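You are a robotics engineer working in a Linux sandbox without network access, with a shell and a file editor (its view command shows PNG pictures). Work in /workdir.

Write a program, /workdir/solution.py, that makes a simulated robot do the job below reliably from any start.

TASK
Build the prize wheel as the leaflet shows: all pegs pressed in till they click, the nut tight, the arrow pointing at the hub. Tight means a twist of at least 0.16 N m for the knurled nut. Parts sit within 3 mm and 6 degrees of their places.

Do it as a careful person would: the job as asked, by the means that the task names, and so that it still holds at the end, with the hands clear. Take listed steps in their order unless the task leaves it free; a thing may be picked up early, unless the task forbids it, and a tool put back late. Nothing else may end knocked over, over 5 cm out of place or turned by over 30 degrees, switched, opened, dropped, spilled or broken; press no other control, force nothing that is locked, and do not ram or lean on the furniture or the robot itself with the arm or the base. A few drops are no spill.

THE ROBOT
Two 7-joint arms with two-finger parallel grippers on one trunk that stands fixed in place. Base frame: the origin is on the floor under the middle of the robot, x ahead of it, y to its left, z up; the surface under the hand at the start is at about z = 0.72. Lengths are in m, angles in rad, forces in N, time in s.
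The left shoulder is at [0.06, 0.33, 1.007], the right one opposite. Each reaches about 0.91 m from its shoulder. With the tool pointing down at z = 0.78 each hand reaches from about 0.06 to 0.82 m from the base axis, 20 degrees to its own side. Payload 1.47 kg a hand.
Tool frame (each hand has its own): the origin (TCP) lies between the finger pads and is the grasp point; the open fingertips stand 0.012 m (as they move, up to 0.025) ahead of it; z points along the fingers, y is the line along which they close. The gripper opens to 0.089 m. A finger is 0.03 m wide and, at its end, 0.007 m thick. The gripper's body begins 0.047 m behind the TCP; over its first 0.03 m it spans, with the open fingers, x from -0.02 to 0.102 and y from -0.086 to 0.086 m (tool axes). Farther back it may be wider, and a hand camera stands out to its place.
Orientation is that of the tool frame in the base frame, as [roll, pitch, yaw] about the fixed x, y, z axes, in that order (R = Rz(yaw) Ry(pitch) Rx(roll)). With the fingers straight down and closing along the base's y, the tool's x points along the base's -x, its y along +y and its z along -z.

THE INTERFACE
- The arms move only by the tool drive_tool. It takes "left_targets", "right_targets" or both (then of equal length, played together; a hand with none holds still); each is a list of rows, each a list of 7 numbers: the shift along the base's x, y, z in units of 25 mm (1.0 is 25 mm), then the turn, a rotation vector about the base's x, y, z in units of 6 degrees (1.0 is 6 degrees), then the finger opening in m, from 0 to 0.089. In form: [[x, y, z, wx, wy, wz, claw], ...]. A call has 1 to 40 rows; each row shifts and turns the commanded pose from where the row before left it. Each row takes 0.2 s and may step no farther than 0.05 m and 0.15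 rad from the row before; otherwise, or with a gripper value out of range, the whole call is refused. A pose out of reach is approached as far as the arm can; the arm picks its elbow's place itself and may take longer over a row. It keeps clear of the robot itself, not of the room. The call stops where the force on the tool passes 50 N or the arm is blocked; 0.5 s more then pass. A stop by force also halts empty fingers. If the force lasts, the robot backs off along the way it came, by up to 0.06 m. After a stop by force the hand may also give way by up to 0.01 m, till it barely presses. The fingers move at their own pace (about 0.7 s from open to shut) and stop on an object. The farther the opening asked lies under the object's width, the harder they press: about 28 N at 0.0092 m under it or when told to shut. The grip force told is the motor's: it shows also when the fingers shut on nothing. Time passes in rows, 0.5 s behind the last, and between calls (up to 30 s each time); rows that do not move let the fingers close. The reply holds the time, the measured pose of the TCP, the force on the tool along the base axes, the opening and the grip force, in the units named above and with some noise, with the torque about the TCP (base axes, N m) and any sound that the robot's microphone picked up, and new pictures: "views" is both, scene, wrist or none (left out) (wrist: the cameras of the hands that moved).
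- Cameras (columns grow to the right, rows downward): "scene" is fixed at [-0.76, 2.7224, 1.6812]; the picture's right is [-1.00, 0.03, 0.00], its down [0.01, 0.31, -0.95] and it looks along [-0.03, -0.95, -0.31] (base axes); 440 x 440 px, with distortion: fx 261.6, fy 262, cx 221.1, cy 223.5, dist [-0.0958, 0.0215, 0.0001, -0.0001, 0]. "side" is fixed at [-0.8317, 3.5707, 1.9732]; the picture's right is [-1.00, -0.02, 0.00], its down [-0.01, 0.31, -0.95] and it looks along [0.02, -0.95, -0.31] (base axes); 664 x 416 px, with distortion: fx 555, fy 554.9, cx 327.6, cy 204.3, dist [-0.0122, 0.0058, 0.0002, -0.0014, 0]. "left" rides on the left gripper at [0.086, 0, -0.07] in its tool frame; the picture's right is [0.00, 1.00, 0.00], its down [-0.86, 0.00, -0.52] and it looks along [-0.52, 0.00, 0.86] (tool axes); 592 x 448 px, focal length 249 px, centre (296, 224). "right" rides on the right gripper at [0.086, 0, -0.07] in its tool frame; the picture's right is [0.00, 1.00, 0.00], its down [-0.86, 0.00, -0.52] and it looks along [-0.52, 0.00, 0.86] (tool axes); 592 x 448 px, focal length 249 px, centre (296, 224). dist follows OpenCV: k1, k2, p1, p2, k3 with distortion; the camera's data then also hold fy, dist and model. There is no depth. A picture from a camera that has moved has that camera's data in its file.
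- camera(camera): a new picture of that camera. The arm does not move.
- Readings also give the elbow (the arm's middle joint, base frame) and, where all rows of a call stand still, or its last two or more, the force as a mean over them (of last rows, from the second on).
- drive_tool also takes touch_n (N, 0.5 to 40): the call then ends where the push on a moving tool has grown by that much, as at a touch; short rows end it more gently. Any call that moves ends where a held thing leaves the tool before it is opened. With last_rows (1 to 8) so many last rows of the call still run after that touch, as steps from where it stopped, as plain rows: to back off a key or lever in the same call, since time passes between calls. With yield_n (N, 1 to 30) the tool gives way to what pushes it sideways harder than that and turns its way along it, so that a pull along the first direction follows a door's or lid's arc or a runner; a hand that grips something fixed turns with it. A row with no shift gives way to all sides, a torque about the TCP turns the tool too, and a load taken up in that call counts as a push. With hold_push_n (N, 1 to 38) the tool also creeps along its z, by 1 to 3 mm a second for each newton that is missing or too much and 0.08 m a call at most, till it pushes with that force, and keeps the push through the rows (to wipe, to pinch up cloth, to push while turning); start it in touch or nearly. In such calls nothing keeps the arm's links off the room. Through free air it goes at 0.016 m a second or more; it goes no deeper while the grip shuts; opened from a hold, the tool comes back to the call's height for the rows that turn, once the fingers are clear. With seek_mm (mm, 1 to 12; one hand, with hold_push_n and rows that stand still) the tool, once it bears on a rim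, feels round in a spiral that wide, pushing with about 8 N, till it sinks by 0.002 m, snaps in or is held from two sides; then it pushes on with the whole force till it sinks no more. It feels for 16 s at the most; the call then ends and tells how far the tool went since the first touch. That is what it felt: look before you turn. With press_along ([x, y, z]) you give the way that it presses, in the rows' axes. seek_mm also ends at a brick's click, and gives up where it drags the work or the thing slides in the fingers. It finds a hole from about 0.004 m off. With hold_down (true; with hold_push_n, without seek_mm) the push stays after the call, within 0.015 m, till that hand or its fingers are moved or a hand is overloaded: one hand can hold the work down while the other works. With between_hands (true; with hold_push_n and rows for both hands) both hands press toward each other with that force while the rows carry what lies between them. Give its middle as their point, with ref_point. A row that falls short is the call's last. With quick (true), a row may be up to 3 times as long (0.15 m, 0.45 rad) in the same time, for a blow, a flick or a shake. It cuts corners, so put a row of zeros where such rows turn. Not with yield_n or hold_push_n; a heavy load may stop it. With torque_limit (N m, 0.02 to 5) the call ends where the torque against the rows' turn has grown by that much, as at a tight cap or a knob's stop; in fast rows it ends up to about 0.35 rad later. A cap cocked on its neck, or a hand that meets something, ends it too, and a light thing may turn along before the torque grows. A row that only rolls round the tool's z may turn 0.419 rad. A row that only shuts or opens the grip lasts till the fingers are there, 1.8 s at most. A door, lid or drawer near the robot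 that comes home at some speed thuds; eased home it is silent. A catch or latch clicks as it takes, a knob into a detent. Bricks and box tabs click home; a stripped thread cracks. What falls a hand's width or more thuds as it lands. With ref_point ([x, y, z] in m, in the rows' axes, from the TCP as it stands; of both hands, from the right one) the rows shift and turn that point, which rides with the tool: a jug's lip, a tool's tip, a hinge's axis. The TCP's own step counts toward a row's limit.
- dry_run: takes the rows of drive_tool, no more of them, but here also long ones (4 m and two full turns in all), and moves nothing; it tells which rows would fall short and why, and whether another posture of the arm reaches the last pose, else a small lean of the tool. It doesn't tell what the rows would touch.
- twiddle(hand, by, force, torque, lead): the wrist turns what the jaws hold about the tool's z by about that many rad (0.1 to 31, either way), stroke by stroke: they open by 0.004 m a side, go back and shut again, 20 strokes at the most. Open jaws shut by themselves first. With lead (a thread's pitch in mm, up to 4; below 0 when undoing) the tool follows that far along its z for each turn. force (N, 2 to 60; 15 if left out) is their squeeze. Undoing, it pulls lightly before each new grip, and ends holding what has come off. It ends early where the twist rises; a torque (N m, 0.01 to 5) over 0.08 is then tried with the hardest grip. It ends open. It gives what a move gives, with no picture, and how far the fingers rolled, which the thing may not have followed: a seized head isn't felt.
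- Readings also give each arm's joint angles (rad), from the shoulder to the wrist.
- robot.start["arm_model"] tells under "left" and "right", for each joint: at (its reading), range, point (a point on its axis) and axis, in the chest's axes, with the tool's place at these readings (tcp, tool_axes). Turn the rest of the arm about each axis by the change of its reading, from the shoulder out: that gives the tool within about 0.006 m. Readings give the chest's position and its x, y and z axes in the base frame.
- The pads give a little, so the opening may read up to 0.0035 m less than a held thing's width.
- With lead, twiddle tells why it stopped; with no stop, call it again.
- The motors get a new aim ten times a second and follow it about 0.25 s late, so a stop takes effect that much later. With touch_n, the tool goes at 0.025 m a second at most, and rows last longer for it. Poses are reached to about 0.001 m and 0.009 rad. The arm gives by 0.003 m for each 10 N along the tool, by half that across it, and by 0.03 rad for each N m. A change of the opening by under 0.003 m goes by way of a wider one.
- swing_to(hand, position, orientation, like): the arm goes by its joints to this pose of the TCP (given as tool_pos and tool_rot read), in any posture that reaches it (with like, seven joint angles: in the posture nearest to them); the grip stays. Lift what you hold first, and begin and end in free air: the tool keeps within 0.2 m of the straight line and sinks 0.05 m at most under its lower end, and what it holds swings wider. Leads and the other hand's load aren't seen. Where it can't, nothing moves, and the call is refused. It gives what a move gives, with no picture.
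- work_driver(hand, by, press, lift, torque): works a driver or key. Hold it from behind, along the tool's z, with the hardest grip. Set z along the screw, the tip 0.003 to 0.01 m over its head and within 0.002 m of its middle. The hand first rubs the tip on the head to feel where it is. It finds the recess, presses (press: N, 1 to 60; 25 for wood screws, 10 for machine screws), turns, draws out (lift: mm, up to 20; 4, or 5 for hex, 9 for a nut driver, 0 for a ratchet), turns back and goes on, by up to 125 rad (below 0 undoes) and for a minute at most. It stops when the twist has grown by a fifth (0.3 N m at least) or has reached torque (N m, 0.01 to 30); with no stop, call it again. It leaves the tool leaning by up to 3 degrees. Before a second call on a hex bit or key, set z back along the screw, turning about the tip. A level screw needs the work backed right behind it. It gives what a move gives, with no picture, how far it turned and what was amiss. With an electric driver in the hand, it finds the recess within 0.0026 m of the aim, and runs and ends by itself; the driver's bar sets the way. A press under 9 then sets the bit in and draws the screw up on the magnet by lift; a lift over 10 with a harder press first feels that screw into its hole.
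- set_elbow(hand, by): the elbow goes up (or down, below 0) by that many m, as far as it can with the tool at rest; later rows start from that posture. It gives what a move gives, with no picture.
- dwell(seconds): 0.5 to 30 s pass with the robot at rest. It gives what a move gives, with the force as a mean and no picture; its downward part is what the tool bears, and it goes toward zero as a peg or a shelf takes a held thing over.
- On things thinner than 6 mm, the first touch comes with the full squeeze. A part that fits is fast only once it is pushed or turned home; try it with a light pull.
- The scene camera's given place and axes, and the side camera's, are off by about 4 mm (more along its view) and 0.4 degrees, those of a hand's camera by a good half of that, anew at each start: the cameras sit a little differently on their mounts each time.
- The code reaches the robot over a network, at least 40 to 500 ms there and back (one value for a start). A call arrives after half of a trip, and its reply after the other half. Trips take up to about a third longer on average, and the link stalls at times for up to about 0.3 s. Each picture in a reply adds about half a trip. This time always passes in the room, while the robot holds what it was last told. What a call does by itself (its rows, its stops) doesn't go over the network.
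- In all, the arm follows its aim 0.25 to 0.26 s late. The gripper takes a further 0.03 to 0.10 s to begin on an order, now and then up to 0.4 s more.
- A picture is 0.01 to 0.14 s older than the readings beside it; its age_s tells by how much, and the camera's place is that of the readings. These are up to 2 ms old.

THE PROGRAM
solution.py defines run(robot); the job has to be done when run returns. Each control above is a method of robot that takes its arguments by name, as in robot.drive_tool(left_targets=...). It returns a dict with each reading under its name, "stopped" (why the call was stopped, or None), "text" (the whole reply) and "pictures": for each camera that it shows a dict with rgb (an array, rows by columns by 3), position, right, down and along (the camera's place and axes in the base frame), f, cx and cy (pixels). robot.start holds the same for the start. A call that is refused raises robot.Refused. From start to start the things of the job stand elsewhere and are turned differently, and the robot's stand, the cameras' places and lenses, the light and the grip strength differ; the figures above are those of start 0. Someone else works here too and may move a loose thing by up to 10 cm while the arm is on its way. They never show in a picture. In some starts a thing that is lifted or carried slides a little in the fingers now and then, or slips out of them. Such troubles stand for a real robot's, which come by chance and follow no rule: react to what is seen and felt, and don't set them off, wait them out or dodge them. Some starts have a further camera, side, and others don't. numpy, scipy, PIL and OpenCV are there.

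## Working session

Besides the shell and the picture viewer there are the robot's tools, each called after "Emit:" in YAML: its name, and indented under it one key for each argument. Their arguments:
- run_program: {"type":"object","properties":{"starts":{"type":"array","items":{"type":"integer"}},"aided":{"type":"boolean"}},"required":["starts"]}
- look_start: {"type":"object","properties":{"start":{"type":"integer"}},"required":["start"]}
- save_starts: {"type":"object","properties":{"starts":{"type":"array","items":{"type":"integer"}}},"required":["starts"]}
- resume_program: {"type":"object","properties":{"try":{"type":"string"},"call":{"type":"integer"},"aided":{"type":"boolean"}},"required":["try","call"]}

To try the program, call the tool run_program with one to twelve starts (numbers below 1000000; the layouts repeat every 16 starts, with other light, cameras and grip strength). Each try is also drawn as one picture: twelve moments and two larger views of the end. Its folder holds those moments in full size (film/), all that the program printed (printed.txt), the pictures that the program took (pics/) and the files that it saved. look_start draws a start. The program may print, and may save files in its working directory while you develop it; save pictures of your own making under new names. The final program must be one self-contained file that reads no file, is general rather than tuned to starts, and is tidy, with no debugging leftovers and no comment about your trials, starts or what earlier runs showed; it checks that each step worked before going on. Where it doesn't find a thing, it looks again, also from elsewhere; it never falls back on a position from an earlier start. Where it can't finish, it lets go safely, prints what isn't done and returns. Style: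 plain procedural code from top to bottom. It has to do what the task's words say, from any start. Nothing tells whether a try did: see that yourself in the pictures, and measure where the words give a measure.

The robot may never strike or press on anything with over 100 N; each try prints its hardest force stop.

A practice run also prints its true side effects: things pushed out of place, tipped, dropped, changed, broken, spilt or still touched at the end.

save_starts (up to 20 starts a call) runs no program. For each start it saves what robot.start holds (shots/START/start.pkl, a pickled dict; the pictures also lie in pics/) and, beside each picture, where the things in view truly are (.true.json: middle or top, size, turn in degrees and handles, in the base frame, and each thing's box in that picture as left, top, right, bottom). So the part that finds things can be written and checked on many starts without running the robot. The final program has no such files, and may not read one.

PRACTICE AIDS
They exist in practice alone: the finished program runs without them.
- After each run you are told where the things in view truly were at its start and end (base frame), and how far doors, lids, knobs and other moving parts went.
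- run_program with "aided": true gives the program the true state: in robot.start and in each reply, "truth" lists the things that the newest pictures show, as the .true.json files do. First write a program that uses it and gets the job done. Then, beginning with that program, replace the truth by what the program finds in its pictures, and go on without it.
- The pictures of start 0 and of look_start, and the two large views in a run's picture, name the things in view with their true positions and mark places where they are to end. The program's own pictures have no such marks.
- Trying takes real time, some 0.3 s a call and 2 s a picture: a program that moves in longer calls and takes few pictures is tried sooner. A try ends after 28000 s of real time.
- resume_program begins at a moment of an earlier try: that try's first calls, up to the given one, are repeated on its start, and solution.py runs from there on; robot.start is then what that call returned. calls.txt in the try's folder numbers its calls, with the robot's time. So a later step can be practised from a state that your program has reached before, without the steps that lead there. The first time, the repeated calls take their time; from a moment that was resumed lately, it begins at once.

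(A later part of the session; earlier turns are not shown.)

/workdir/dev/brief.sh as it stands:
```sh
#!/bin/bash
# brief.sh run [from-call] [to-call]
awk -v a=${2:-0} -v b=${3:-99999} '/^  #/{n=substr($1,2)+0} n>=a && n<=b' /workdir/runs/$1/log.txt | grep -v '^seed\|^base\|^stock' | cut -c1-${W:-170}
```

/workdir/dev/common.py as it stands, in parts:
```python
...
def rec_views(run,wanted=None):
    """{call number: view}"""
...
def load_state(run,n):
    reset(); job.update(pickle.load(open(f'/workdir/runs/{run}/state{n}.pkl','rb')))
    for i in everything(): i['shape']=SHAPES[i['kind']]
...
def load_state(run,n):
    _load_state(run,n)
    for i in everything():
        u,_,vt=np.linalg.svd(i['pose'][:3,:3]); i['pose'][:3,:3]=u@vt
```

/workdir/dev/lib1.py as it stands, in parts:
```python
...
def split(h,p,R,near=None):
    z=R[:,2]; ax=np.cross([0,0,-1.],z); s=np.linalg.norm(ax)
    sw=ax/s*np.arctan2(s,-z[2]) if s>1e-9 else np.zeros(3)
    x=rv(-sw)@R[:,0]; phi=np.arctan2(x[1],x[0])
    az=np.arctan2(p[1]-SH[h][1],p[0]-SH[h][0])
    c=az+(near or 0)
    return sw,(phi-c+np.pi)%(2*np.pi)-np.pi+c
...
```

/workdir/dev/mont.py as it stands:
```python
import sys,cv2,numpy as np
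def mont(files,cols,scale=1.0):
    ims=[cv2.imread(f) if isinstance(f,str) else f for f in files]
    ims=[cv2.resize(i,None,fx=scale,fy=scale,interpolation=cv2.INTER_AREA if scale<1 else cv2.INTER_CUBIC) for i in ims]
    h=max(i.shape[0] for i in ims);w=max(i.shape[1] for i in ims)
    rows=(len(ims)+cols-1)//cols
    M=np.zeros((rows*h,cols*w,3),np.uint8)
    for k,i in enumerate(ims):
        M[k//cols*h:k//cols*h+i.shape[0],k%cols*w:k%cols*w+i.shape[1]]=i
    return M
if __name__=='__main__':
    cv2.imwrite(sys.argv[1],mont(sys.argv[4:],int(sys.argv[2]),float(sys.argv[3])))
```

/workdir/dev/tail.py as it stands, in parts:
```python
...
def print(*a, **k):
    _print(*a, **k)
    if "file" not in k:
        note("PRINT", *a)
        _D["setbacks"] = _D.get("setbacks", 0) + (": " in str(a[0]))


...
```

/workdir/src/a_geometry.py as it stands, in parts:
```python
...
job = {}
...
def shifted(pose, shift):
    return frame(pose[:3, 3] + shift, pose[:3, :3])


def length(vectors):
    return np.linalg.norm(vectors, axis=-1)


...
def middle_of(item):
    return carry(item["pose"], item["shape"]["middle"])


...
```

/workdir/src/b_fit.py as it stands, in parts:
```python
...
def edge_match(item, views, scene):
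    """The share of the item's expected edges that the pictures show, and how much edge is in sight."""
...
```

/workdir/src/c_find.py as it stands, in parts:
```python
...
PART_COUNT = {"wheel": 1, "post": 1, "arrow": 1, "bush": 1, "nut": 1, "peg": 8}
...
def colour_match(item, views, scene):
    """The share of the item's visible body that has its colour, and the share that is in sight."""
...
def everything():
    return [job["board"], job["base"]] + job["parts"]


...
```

```bash
cd /workdir && grep -n '=====\|PRINT' runs/012_start6/log.txt | cut -c1-80 | head -8; W=150 dev/brief.sh 012_start6 21 67 | grep -v 'camera\|truth' | sed -n 1,200p | cut -c1-150 | grep -v '^  #.*quick' | head -90
```

```text
60:===== bush call 21 cpu 23
145:PRINT bush fitted
146:===== wheel call 67 cpu 24
216:PRINT wheel fitted
217:===== nut call 107 cpu 25
224:PRINT nut: a peg has been moved
241:===== nut call 118 cpu 27
353:PRINT nut fitted
rig [(array([ 0.61  , -0.0606,  0.732 ]), np.float64(0.58)), (array([ 0.6101, -0.0608,  0.732 ]), np.float64(0.6))] {'right': array([ 3.3, -0.4,  0.8,
===== bush call 21 cpu 23
plan bush left cost 0.76 to seat 0 lean 0 pitch 0
hover bush 0.68 [-0.59  0.19 -0.  ]
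  #24 55.5 drive l 1  [0.6761 0.0886 0.7753] [-179.9   -0.3 -121.7] F [-0.6, -1.6, -1.3] g 0.0384 0.1 
  #25 56.8 drive l 4 {'touch_n': 4} [0.6749 0.087  0.7614] [ 179.9    0.2 -122.1] F [0.0, 0.0, -0.2] g 0.0384 0.0 
  #26 57.5 drive l 1  [0.6756 0.0873 0.7586] [ 179.8    0.1 -122.1] F [0.0, 0.2, 0.4] g 0.0384 0.1 
  #27 58.5 drive l 1  [0.6755 0.0873 0.7585] [ 179.8    0.1 -122.1] F [-0.7, 0.7, 0.2] g 0.0258 27.6 
gripped bush 0.0258 27.6 [-0.3  0.1 19.2]
  #28 61.6 drive l 11  [ 0.5634 -0.06    0.8517] [ 179.9    0.  -120.3] F [0.4, -0.8, -0.4] g 0.0258 27.5 
in hand bush 0.59 [-0.84  0.01 -0.39] [-0.   0.1 -0. ]
in hand bush 0.68 [-0.96  0.02 -0.48] [0.  1.2 0. ]
seat [ 0.5652 -0.0597  0.758 ] [-0.09 -0.06 -0.  ] 0.0
  #30 62.5 drive l 1  [ 0.5655 -0.0607  0.8471] [ 179.8    1.1 -119.7] F [0.0, -0.3, -0.6] g 0.0258 27.5 
  #31 63.4 drive l 1  [ 0.5637 -0.0613  0.8397] [-180.     1.4 -120.3] F [-0.4, -0.3, -0.7] g 0.0258 27.5 
  #32 64.5 drive l 3  [ 0.5643 -0.0623  0.8388] [-180.     1.4 -120.1] F [0.5, 0.4, -1.4] g 0.0258 27.6 
  #33 66.6 drive l 8 {'touch_n': 2.5} [ 0.5638 -0.063   0.832 ] [ 179.9    1.4 -120.1] F [0.5, 1.6, -1.4] g 0.0258 27.0 {'stopped': "stopped in row 8 
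peck 0 depth 5.0 [0.5 1.7] [0.  1.2 0. ]
  #34 68.0 drive l 28 {'touch_n': 2.5} [ 0.5642 -0.0629  0.8267] [-180.     1.4 -120.1] F [1.1, 1.4, -1.7] g 0.0258 27.2 {'stopped': "stopped in row 5
slide 48.7 [0.1 1.6] [ 0.   0.2 -0. ] [ 0.6  1.  -0.3]
  #35 68.8 drive l 1  [ 0.5651 -0.0629  0.8242] [-180.     1.4 -120.1] F [-0.2, 1.1, -0.2] g 0.0258 27.0 
slide 46.2 [-0.8  1.6] [ 0.   0.2 -0. ] [-0.7  0.7  1.2]
  #36 69.5 drive l 1  [ 0.5652 -0.0626  0.8239] [-180.     1.4 -120.1] F [-1.5, 2.0, 2.3] g 0.0258 27.4 
slide 45.9 [-0.9  1.3] [ 0.   0.2 -0. ] [-2.   1.6  3.7]
  #37 70.2 drive l 1  [ 0.5638 -0.0615  0.8199] [-180.     1.4 -120.1] F [0.5, 0.6, -0.9] g 0.0258 27.3 
slide 41.9 [0.5 0.2] [ 0.   0.2 -0. ] [0.  0.2 0.5]
  #38 71.0 drive l 1  [ 0.5637 -0.0612  0.8188] [-179.8    1.4 -120.2] F [2.3, -0.1, -0.7] g 0.0258 27.3 
slide 40.8 [ 0.6 -0.1] [0.1 0.4 0.1] [ 1.8 -0.5  0.7]
  #39 71.7 drive l 1  [ 0.564  -0.0612  0.8173] [-180.     1.4 -120.2] F [0.9, -0.7, -0.4] g 0.0258 26.7 
slide 39.3 [ 0.3 -0.1] [0.1 0.3 0. ] [ 0.4 -1.1  1. ]
  #40 72.5 drive l 1  [ 0.5639 -0.0611  0.8151] [-180.     1.4 -120.2] F [1.2, 0.4, 0.5] g 0.0258 27.4 
slide 37.1 [ 0.4 -0.2] [0.1 0.3 0. ] [0.7 0.  1.9]
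  #41 73.2 drive l 1  [ 0.5639 -0.0613  0.8122] [-180.     1.4 -120.2] F [0.1, -0.5, -0.6] g 0.0258 27.2 
slide 34.2 [0.4 0. ] [0.1 0.3 0. ] [-0.4 -0.9  0.8]
  #42 74.0 drive l 1  [ 0.5638 -0.0615  0.8106] [-179.9    1.4 -120.2] F [0.8, 0.5, -0.9] g 0.0258 27.2 
slide 32.6 [0.5 0.2] [0.1 0.3 0.1] [0.3 0.1 0.5]
  #43 74.7 drive l 1  [ 0.5642 -0.0615  0.8083] [-180.     1.4 -120.2] F [0.2, -0.4, -0.2] g 0.0258 27.2 
slide 30.3 [0.1 0.2] [0.1 0.3 0. ] [-0.3 -0.8  1.2]
  #44 75.5 drive l 1  [ 0.5641 -0.0614  0.807 ] [-180.     1.4 -120.2] F [-0.7, 0.7, -0.3] g 0.0258 27.1 
slide 29.0 [0.2 0.1] [0.1 0.3 0. ] [-1.2  0.3  1.1]
  #45 76.2 drive l 1  [ 0.564  -0.0615  0.8057] [-180.     1.4 -120.2] F [0.1, 0.6, -0.2] g 0.0258 27.0 
slide 27.7 [0.3 0.2] [0.1 0.3 0. ] [-0.4  0.2  1.2]
  #46 77.0 drive l 1  [ 0.5648 -0.0615  0.8034] [ 179.9    1.4 -120.2] F [-0.6, 0.7, -1.0] g 0.0258 27.3 
slide 25.4 [-0.5  0.2] [-0.   0.2  0. ] [-1.1  0.3  0.4]
  #47 77.7 drive l 1  [ 0.5646 -0.0616  0.8016] [-180.     1.4 -120.2] F [-0.5, -0.2, 0.0] g 0.0258 27.2 
slide 23.6 [-0.3  0.3] [0.1 0.3 0. ] [-1.  -0.6  1.4]
  #48 78.5 drive l 1  [ 0.5643 -0.0614  0.8001] [-180.     1.4 -120.2] F [0.6, -0.3, -1.2] g 0.0258 28.0 
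slide 22.1 [-0.   0.1] [0.1 0.3 0. ] [ 0.1 -0.7  0.2]
  #49 79.2 drive l 1  [ 0.5645 -0.0616  0.7972] [-180.     1.4 -120.2] F [0.3, -0.1, -0.7] g 0.0258 27.4 
slide 19.2 [-0.2  0.3] [0.1 0.3 0. ] [-0.2 -0.5  0.7]
  #50 79.9 drive l 1  [ 0.5645 -0.0614  0.7962] [-180.     1.4 -120.2] F [0.1, -0.2, -1.0] g 0.0258 26.8 
slide 18.2 [-0.2  0.1] [0.1 0.3 0. ] [-0.4 -0.6  0.4]
  #51 80.7 drive l 1  [ 0.5646 -0.0615  0.7936] [-180.     1.4 -120.2] F [-1.2, 0.3, 0.2] g 0.0258 27.2 
slide 15.6 [-0.3  0.2] [0.1 0.3 0. ] [-1.7 -0.1  1.6]
  #52 81.4 drive l 1  [ 0.5647 -0.0614  0.7909] [-180.     1.4 -120.2] F [-0.4, 0.7, -0.3] g 0.0258 26.8 
slide 12.9 [-0.4  0.1] [0.1 0.3 0. ] [-0.9  0.3  1.1]
  #53 82.2 drive l 1  [ 0.5643 -0.0612  0.7898] [-180.     1.4 -120.2] F [-0.4, 0.2, -0.2] g 0.0258 27.2 
slide 11.8 [-0.  -0.1] [0.1 0.3 0. ] [-0.9 -0.2  1.2]
  #54 82.9 drive l 1  [ 0.5646 -0.0612  0.7875] [-180.     1.4 -120.2] F [0.4, 0.4, -0.1] g 0.0258 27.2 
slide 9.5 [-0.3 -0.1] [0.1 0.3 0. ] [-0.1  0.   1.3]
  #55 83.7 drive l 1  [ 0.564  -0.0611  0.7857] [-180.     1.4 -120.2] F [0.7, -0.6, -0.7] g 0.0258 27.5 
slide 7.7 [ 0.3 -0.2] [0.1 0.3 0. ] [ 0.2 -1.   0.7]
  #56 84.4 drive l 1  [ 0.5638 -0.0612  0.7834] [-180.     1.4 -120.2] F [-0.1, -0.5, -0.2] g 0.0258 27.1 
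slide 5.4 [ 0.5 -0.1] [0.1 0.3 0. ] [-0.6 -0.9  1.2]
  #57 85.2 drive l 1  [ 0.5641 -0.0616  0.7817] [-180.     1.4 -120.2] F [0.0, 0.2, 0.5] g 0.0258 27.4 
slide 3.7 [0.2 0.3] [0.1 0.3 0. ] [-0.5 -0.2  1.9]
  #58 85.9 drive l 1  [ 0.564  -0.0613  0.7797] [-179.9    1.4 -120.2] F [1.2, 0.7, -0.3] g 0.0258 27.1 
slide 1.7 [0.3 0. ] [0.1 0.3 0.1] [0.7 0.3 1.1]
  #59 86.6 drive l 1  [ 0.5642 -0.0619  0.7789] [ 179.9    1.4 -120.2] F [-0.6, 2.8, 2.4] g 0.0258 26.8 
slide 0.9 [0.1 0.6] [-0.   0.2  0. ] [-1.1  2.4  3.8]
  #60 87.4 drive l 1  [ 0.5641 -0.0619  0.7788] [-179.9    1.4 -120.2] F [0.1, 2.8, 4.5] g 0.0258 26.4 
slide 0.8 [0.2 0.6] [0.1 0.3 0.1] [-0.4  2.4  5.9]
  #61 88.1 drive l 1  [ 0.5638 -0.0616  0.7789] [-179.8    1.3 -120.2] F [2.4, -1.0, 1.6] g 0.0258 27.1 
  #62 88.9 drive l 1  [ 0.5638 -0.0616  0.7788] [ 180.     1.4 -120.2] F [1.4, 1.0, 1.9] g 0.0258 27.2 
  #63 89.6 drive l 1  [ 0.5638 -0.0616  0.7789] [ 180.     1.4 -120.2] F [0.9, -0.4, 1.2] g 0.0258 27.3 
  #64 90.5 drive l 1  [ 0.5641 -0.0619  0.7792] [ 179.9    1.4 -120.2] F [0.0, 2.0, -1.2] g 0.0258 27.5 
  #65 91.5 drive l 1  [ 0.5639 -0.0617  0.78  ] [ 180.     1.4 -120.2] F [0.1, -0.6, -0.5] g 0.0394 0.0 
  #66 92.8 drive l 4  [ 0.5643 -0.0609  0.8189] [-180.     1.5 -120.2] F [-0.6, 0.1, -0.1] g 0.0394 0.1 
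fitted bush 0.73 [ 0.1 -0.4 -0.5] [ 0.8 -0.3  0.1]
PRINT bush fitted
===== wheel call 67 cpu 24
plan wheel left cost 0.14 to seat 0 lean 0 pitch 0
```

```bash
cd /workdir && W=135 dev/brief.sh 012_start6 72 106 | grep -v 'camera' | grep -v '^  #.*quick' | sed -e 's/ g 0\.[0-9]* [0-9.]*//' | head -75; grep -h 'peck\|seek depth' runs/012_start*/log.txt | head -12 | cut -c1-80
```

```text
  #72 99.7 drive l 1  [0.551  0.1736 0.7706] [-179.8    0.3  -52.8] F [-0.5, -0.3, 0.2] 
  #73 100.6 drive l 1  [0.5502 0.1738 0.7703] [-179.8    0.3  -52.8] F [-0.8, -1.5, 0.2] 
gripped wheel 0.0353 28.0 [-0.5 -0.1 19.3]
  #74 103.8 drive l 12  [ 0.5643 -0.0615  0.8646] [-179.8    0.   -52.8] F [-0.3, 0.2, -1.9] 
      truth: HELD wheel [ 0.564 -0.061  0.842] T0 y-90.0 err[ 0.1 -0.1  0.3]
in hand wheel 0.69 [-0.07  0.61 -0.28] [-0.   0.1 -0.1]
in hand wheel 0.69 [-0.07  0.61 -0.3 ] [-0.1  0.1 -0.1]
seat [ 0.5652 -0.0605  0.764 ] [0. 0. 0.] 0.0
  #76 104.8 drive l 1  [ 0.5671 -0.0609  0.8578] [-179.6    0.4  -52.3] F [0.7, -0.5, -1.1] 
  #77 105.5 drive l 1  [ 0.5658 -0.0609  0.8519] [-179.6    0.5  -52.3] F [0.3, 0.0, -0.8] 
  #78 106.7 drive l 3  [ 0.5671 -0.0601  0.8509] [-179.6    0.5  -52.3] F [-0.2, 0.2, -1.0] 
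  #79 108.8 drive l 8 {'touch_n': 2.5} [ 0.5662 -0.0595  0.8406] [-179.6    0.5  -52.3] F [-0.5, 0.1, -1.2] 
peck 0 depth 8.4 [-0.2 -1.3] [-0.3 -0.1 -0.2]
  #80 110.2 drive l 20 {'touch_n': 2.5} [ 0.5661 -0.0595  0.8366] [-179.6    0.5  -52.3] F [0.9, -0.6, -1.0] {'stopped': 
slide 34.6 [-0.1 -1.3] [-0.1  0.  -0.1] [ 1.1 -0.8  0. ]
  #81 111.0 drive l 1  [ 0.5664 -0.0596  0.8365] [-179.6    0.5  -52.3] F [-1.2, 1.0, 1.9] 
slide 34.5 [-0.4 -1.2] [-0.1  0.  -0.1] [-1.   0.8  2.9]
  #82 111.7 drive l 1  [ 0.5664 -0.0596  0.8365] [-179.6    0.5  -52.3] F [-2.2, 2.1, 4.2] 
slide 34.5 [-0.4 -1.2] [-0.1  0.  -0.1] [-2.   1.9  5.2]
  #83 112.5 drive l 1  [ 0.5664 -0.0595  0.8365] [-179.7    0.3  -52.3] F [-1.1, 0.0, 2.1] 
  #84 113.2 drive l 1  [ 0.5659 -0.0593  0.8365] [-179.6    0.2  -52.3] F [1.1, -0.8, 1.8] 
  #85 114.0 drive l 1  [ 0.5657 -0.0593  0.8365] [-179.6    0.4  -52.3] F [-0.2, -0.6, 2.3] 
  #86 114.7 drive l 1  [ 0.5649 -0.0596  0.8363] [-179.6    0.5  -52.3] F [2.0, -1.1, -0.4] 
  #87 116.7 drive l 7 {'touch_n': 12} [ 0.5658 -0.06    0.8626] [-179.6    0.5  -52.3] F [0.1, -0.9, -1.7] 
      truth: HELD wheel [ 0.565 -0.059  0.84 ] T0 y-89.0 err[-0.  -0.7  0.6]
in hand wheel 0.69 [0.31 0.09 0.15] [ 0.1  0.5 -0.2]
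in hand wheel 0.69 [0.32 0.1  0.16] [ 0.1  0.5 -0.2]
seat [ 0.5652 -0.0607  0.764 ] [0. 0. 0.] 0.0
  #89 117.6 drive l 1  [ 0.5652 -0.0613  0.8568] [179.9   0.7 -52.8] F [0.0, -0.2, -2.5] 
  #90 118.3 drive l 1  [ 0.567  -0.0608  0.8508] [180.    0.7 -52.8] F [-0.6, -0.7, -1.5] 
  #91 119.5 drive l 3  [ 0.5667 -0.0598  0.8522] [180.    0.7 -52.8] F [-0.8, 0.7, -1.9] 
  #92 122.0 drive l 10 {'touch_n': 2.5} [ 0.5671 -0.0601  0.8444] [180.    0.7 -52.8] F [-1.2, -0.7, -1.9] 
peck 0 depth 4.8 [-1.  -0.8] [-0.4 -1.4  0. ]
  #93 123.8 drive l 22 {'touch_n': 2.5} [ 0.5671 -0.0608  0.8363] [179.9   0.7 -52.8] F [0.6, -0.1, -1.4] {'stopped': "st
slide 34.1 [-1.  -0.1] [ 0.4 -0.1 -0. ] [ 1.4 -0.8  0.5]
  #94 124.6 drive l 1  [ 0.5672 -0.0611  0.8362] [179.9   0.7 -52.8] F [-0.6, 0.9, 2.4] 
slide 34.0 [-1.1  0.2] [ 0.4 -0.1 -0. ] [0.2 0.2 4.3]
  #95 125.3 drive l 1  [ 0.5672 -0.061   0.8362] [179.9   0.6 -52.8] F [-1.4, 0.3, 4.1] 
slide 34.0 [-1.1  0.1] [ 0.5 -0.  -0. ] [-0.6 -0.4  6. ]
  #96 126.2 drive l 1  [ 0.5674 -0.0611  0.8361] [179.8   1.1 -52.8] F [-0.6, 0.4, 3.4] 
  #97 127.7 drive l 1  [ 0.5672 -0.0604  0.8364] [179.7   1.2 -52.8] F [-1.3, 0.6, -2.1] 
  #98 130.4 drive l 7 {'touch_n': 12} [ 0.5658 -0.0604  0.8634] [179.8   1.1 -52.8] F [0.5, -0.1, -1.9] 
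      truth: HELD wheel [ 0.565 -0.059  0.841] T1 y-89.0 err[-0.3 -1.2  0.2]
in hand wheel 0.71 [ 0.16 -0.42 -0.27] [ 0.3  1.  -0.6]
in hand wheel 0.71 [ 0.16 -0.4  -0.29] [ 0.3  1.  -0.7]
seat [ 0.5653 -0.0606  0.764 ] [0. 0. 0.] 0.0
  #100 131.4 drive l 1  [ 0.5672 -0.0615  0.8574] [-179.8    1.8  -53.3] F [0.7, -0.1, -1.4] 
  #101 132.1 drive l 1  [ 0.5662 -0.0602  0.8515] [-179.9    1.9  -53.2] F [-0.5, 0.4, -0.6] 
  #102 133.2 drive l 3  [ 0.5665 -0.0613  0.8512] [-179.9    1.9  -53.2] F [0.2, -0.7, -1.0] 
  #103 135.6 drive l 9 {'touch_n': 2.5} [ 0.5671 -0.0613  0.8431] [-179.9    1.9  -53.2] F [0.3, 0.6, -1.4] 
peck 0 depth 5.8 [-0.8 -0.1] [ 0.1  1.3 -0.4]
  #104 138.2 drive l 22 {'touch_n': 2.5} [ 0.5664 -0.0614  0.8277] [-179.9    1.9  -53.2] F [-0.4, -0.4, -1.9] {'stopped'
  #105 139.1 drive l 1  [ 0.5674 -0.0613  0.8276] [-179.9    1.9  -53.2] F [-0.9, -0.2, 0.5] 
  #106 140.1 drive l 2  [ 0.5667 -0.0614  0.8497] [-179.9    1.8  -53.2] F [-0.2, 0.6, -0.2] 
peck 0 depth 5.5 [ 0.2 -0.4] [ 0.   0.5 -0.5]
peck 0 depth 1.1 [-1.6  0.1] [0.5 1.1 0.8]
seek depth 47.8 [ 0.2 -0.3] [ 0.3 -0.1  1.1]
peck 0 depth 1.8 [0.1 0.7] [-0.4  0.6 -1. ]
seek depth 8.0 [-0.1  4.3] [0.8 0.3 1.3]
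peck 0 depth 1.0 [-0.5 -0.2] [-0.3 -0.2 -0.1]
seek depth 1.8 [-0.3 -3.3] [ 2.3 -2.3  5.1]
peck 0 depth 1.3 [-0.7  1.5] [-1.2 -0.2  1.6]
peck 1 depth 1.2 [-0.1 -1.7] [-0.5 -1.   0.9]
peck 2 depth 1.2 [-0.4  1.4] [-0.2 -1.1  2.1]
peck 0 depth 0.9 [-0.1 -1. ] [0.  1.6 2.1]
seek depth 1.4 [-0.6 -5.2] [0.  0.  6.7]
```

```bash
cd /workdir/dev && cat > /tmp/b.py <<'EOF'
exec(open('/workdir/dev/common.py').read())
import re
rows=[]
rng=np.random.default_rng(0)
for s in (1,3,6,9):
    run=f'012_start{s}'
    log=open(f'/workdir/runs/{run}/log.txt').read().split('\n')
    st=None
    todo=[]
    for i,l in enumerate(log):
        if l.startswith('====='): st=int(l.split()[3])
        if l.startswith('  #') and 'camera' in l: cam=int(l.split()[0][1:])
        if l.startswith('hover'): todo.append((st,cam))
    load_state(run,todo[0][0])
    V=rec_views(run,{c for _,c in todo})
    for st,cam in todo:
        load_state(run,st); v=V[cam]; v.pop('colours',None); sc=everything()
        for o in job['parts']:
            if o['fitted']: continue
            d=length((middle_of(o)-v['tool'][:3,3])[:2])
            c,sight=colour_match(o,[v],sc)
            if sight>0.7 and d<0.25:
                e,am=edge_match(o,[v],sc)
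                rows.append((0,o['kind'],d,c,e,am,s,cam))
                for k in range(3):
                    a=rng.uniform(0,6.3); keep=o['pose']; o['pose']=shifted(keep,(0.04*np.cos(a),0.04*np.sin(a),0))
                    c,sight=colour_match(o,[v],sc)
                    if sight>0.7: 
                        e,am=edge_match(o,[v],sc); rows.append((1,o['kind'],d,c,e,am,s,cam))
                    o['pose']=keep
for k in PART_COUNT:
    for g in (0,1):
        r=np.array([x[2:6] for x in rows if x[0]==g and x[1]==k])
        if len(r): print(k,'gone' if g else 'here',len(r),'colour',np.percentile(r[:,1],[0,5,25,50,75,95]).round(2),'edges',np.percentile(r[:,2],[0,5,25,50,75,95]).round(2))
for x in rows:
    if x[0]==0 and x[3]<0.5: print(x[1],np.round(x[2:],2))
EOF
python /tmp/b.py
```

```text
wheel here 5 colour [0.3  0.31 0.33 0.35 0.36 0.36] edges [0.5  0.51 0.56 0.57 0.63 0.68]
wheel gone 13 colour [0.24 0.25 0.31 0.33 0.37 0.41] edges [0.05 0.06 0.07 0.08 0.08 0.09]
post here 14 colour [0.98 0.98 0.99 1.   1.   1.  ] edges [0.12 0.2  0.39 0.53 0.55 0.67]
post gone 31 colour [0.   0.   0.03 0.1  0.44 0.75] edges [0.01 0.01 0.04 0.07 0.09 0.15]
arrow here 11 colour [0.83 0.9  0.99 1.   1.   1.  ] edges [0.31 0.35 0.41 0.54 0.61 0.74]
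arrow gone 32 colour [0.   0.   0.   0.06 0.24 0.49] edges [0.01 0.01 0.02 0.05 0.07 0.12]
bush here 4 colour [0.91 0.91 0.92 0.94 0.95 0.96] edges [0.58 0.58 0.58 0.61 0.65 0.67]
bush gone 10 colour [0. 0. 0. 0. 0. 0.] edges [0.01 0.01 0.01 0.02 0.04 0.11]
nut here 5 colour [0.86 0.86 0.87 0.87 0.9  0.96] edges [0.32 0.34 0.42 0.47 0.49 0.52]
nut gone 12 colour [0.   0.   0.   0.   0.01 0.07] edges [0.01 0.01 0.02 0.02 0.02 0.08]
peg here 123 colour [0.64 0.75 0.87 0.92 0.95 0.98] edges [0.11 0.21 0.48 0.63 0.73 0.82]
peg gone 254 colour [0.   0.   0.   0.   0.05 0.45] edges [0.   0.01 0.02 0.05 0.1  0.17]
wheel [  0.     0.3    0.56 529.13   1.    65.  ]
wheel [  0.     0.35   0.5  556.67   3.    70.  ]
wheel [  0.15   0.36   0.57 411.82   6.    23.  ]
wheel [  0.     0.36   0.69 536.2    6.    69.  ]
wheel [  0.     0.33   0.63 537.86   9.    68.  ]
```

```bash
cd /workdir && W=220 dev/brief.sh 012_start1 415 460 | grep -v '^  #\|^slide' | head -40
```

```text
      truth: peg [ 0.613 -0.024  0.784] T1 y-99.0 err[ 0.1 -2.3 -1.2]; peg [0.573 0.111 0.784] T1 y35.0 err[ 2.9  0.  -1.1]; peg [0.625 0.083 0.784] T1 y-92.0 err[ 1.9 -1.  -1.2]; peg [0.641 0.027 0.783] T0 y74.0 err[ 1.
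fitted peg 0.78 [-0.4 -0.9  0.3] [ 0.5 -0.2  0.6]
PRINT peg fitted
===== peg call 415 cpu 40
plan peg right cost 1.72 to seat 12 lean 0 pitch 0
      truth: bush [0.565 0.035 0.758] T0 y49.0 err[ 2.1 -0.2 -0.6]; peg [ 0.613 -0.024  0.784] T1 y-99.0 err[ 0.2 -3.1 -2. ]; peg [ 0.557 -0.04   0.783] T0 y86.0 err[-0.8 -2.8 -1. ]; peg [0.573 0.111 0.784] T1 y35.0 err[
hover peg 0.72 [ 0.48 -0.27  0.  ]
gripped peg 0.013 26.1 [ 1.   0.2 20.1]
      truth: bush [0.565 0.035 0.758] T0 y49.0 err[ 2.1 -0.2 -0.6]; peg [ 0.613 -0.024  0.784] T1 y-99.0 err[ 0.2 -3.1 -2. ]; peg [ 0.557 -0.04   0.783] T0 y86.0 err[-0.8 -2.8 -1. ]; peg [0.573 0.111 0.784] T1 y35.0 err[
in hand peg 0.78 [0.06 0.03 0.08] [ 0.  -0.1 -0. ]
in hand peg 0.8 [ 0.03  0.03 -0.1 ] [ 0.  -0.7 -0. ]
wheel [0.5661 0.0342 0.7618] -96.7 0.29
seat [0.5178 0.0967 0.7627] [ 0.03 -0.14 -0.  ] 21.5
peck 0 depth -4.8 [-1.6 -1.3] [-1.   0.5 -4.7]
seek depth 3.0 [0.9 6.2] [-1.6  0.7 -2.9]
      truth: bush [0.565 0.035 0.758] T0 y48.0 err[ 2.9 -0.2 -1.8]; wheel [0.565 0.035 0.78 ] T0 y-95.0 err[ 1.1 -0.8 -3.3]; peg [ 0.615 -0.023  0.784] T1 y-98.0 err[  2.  -11.9  -6.7]; peg [ 0.559 -0.041  0.783] T0 y87.
fitted peg 0.33 [-0.2 -0.1  2.8] [ 0.1 -0.1  0.1]
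PRINT peg fitted
===== peg call 434 cpu 42
PRINT peg: no way to grasp the peg
      truth: bush [0.565 0.035 0.758] T0 y48.0 err[ 1.2 -4.1 -5. ]; wheel [0.565 0.035 0.78 ] T0 y-95.0 err[-0.8 -4.8 -9.3]; peg [0.547 0.159 0.75 ] T0 y-73.0 err[ 25.5 -33.2  21.3]; peg [ 0.615 -0.023  0.784] T1 y-98.0 
      truth: bush [0.565 0.035 0.758] T0 y48.0 err[ 1.2 -4.1 -5. ]; wheel [0.565 0.035 0.78 ] T0 y-95.0 err[-0.8 -4.8 -9.3]; peg [0.547 0.159 0.75 ] T0 y-73.0 err[ 25.5 -33.2  21.3]; peg [ 0.615 -0.023  0.784] T1 y-98.0 
      truth: bush [0.565 0.035 0.758] T0 y48.0 err[ 1.2 -4.1 -5. ]; wheel [0.565 0.035 0.78 ] T0 y-95.0 err[-0.8 -4.8 -9.3]; peg [0.547 0.159 0.75 ] T0 y-73.0 err[ 25.5 -33.2  21.3]; peg [ 0.615 -0.023  0.784] T1 y-98.0 
      truth: bush [0.565 0.035 0.758] T0 y48.0 err[ 1.2 -4.1 -5. ]; wheel [0.565 0.035 0.78 ] T0 y-95.0 err[-0.8 -4.8 -9.3]; peg [0.547 0.159 0.75 ] T0 y-73.0 err[ 25.5 -33.2  21.3]; peg [ 0.615 -0.023  0.784] T1 y-98.0 
wheel [0.5586 0.0376 0.7528] -98.1 0.15
PRINT debug stop
```

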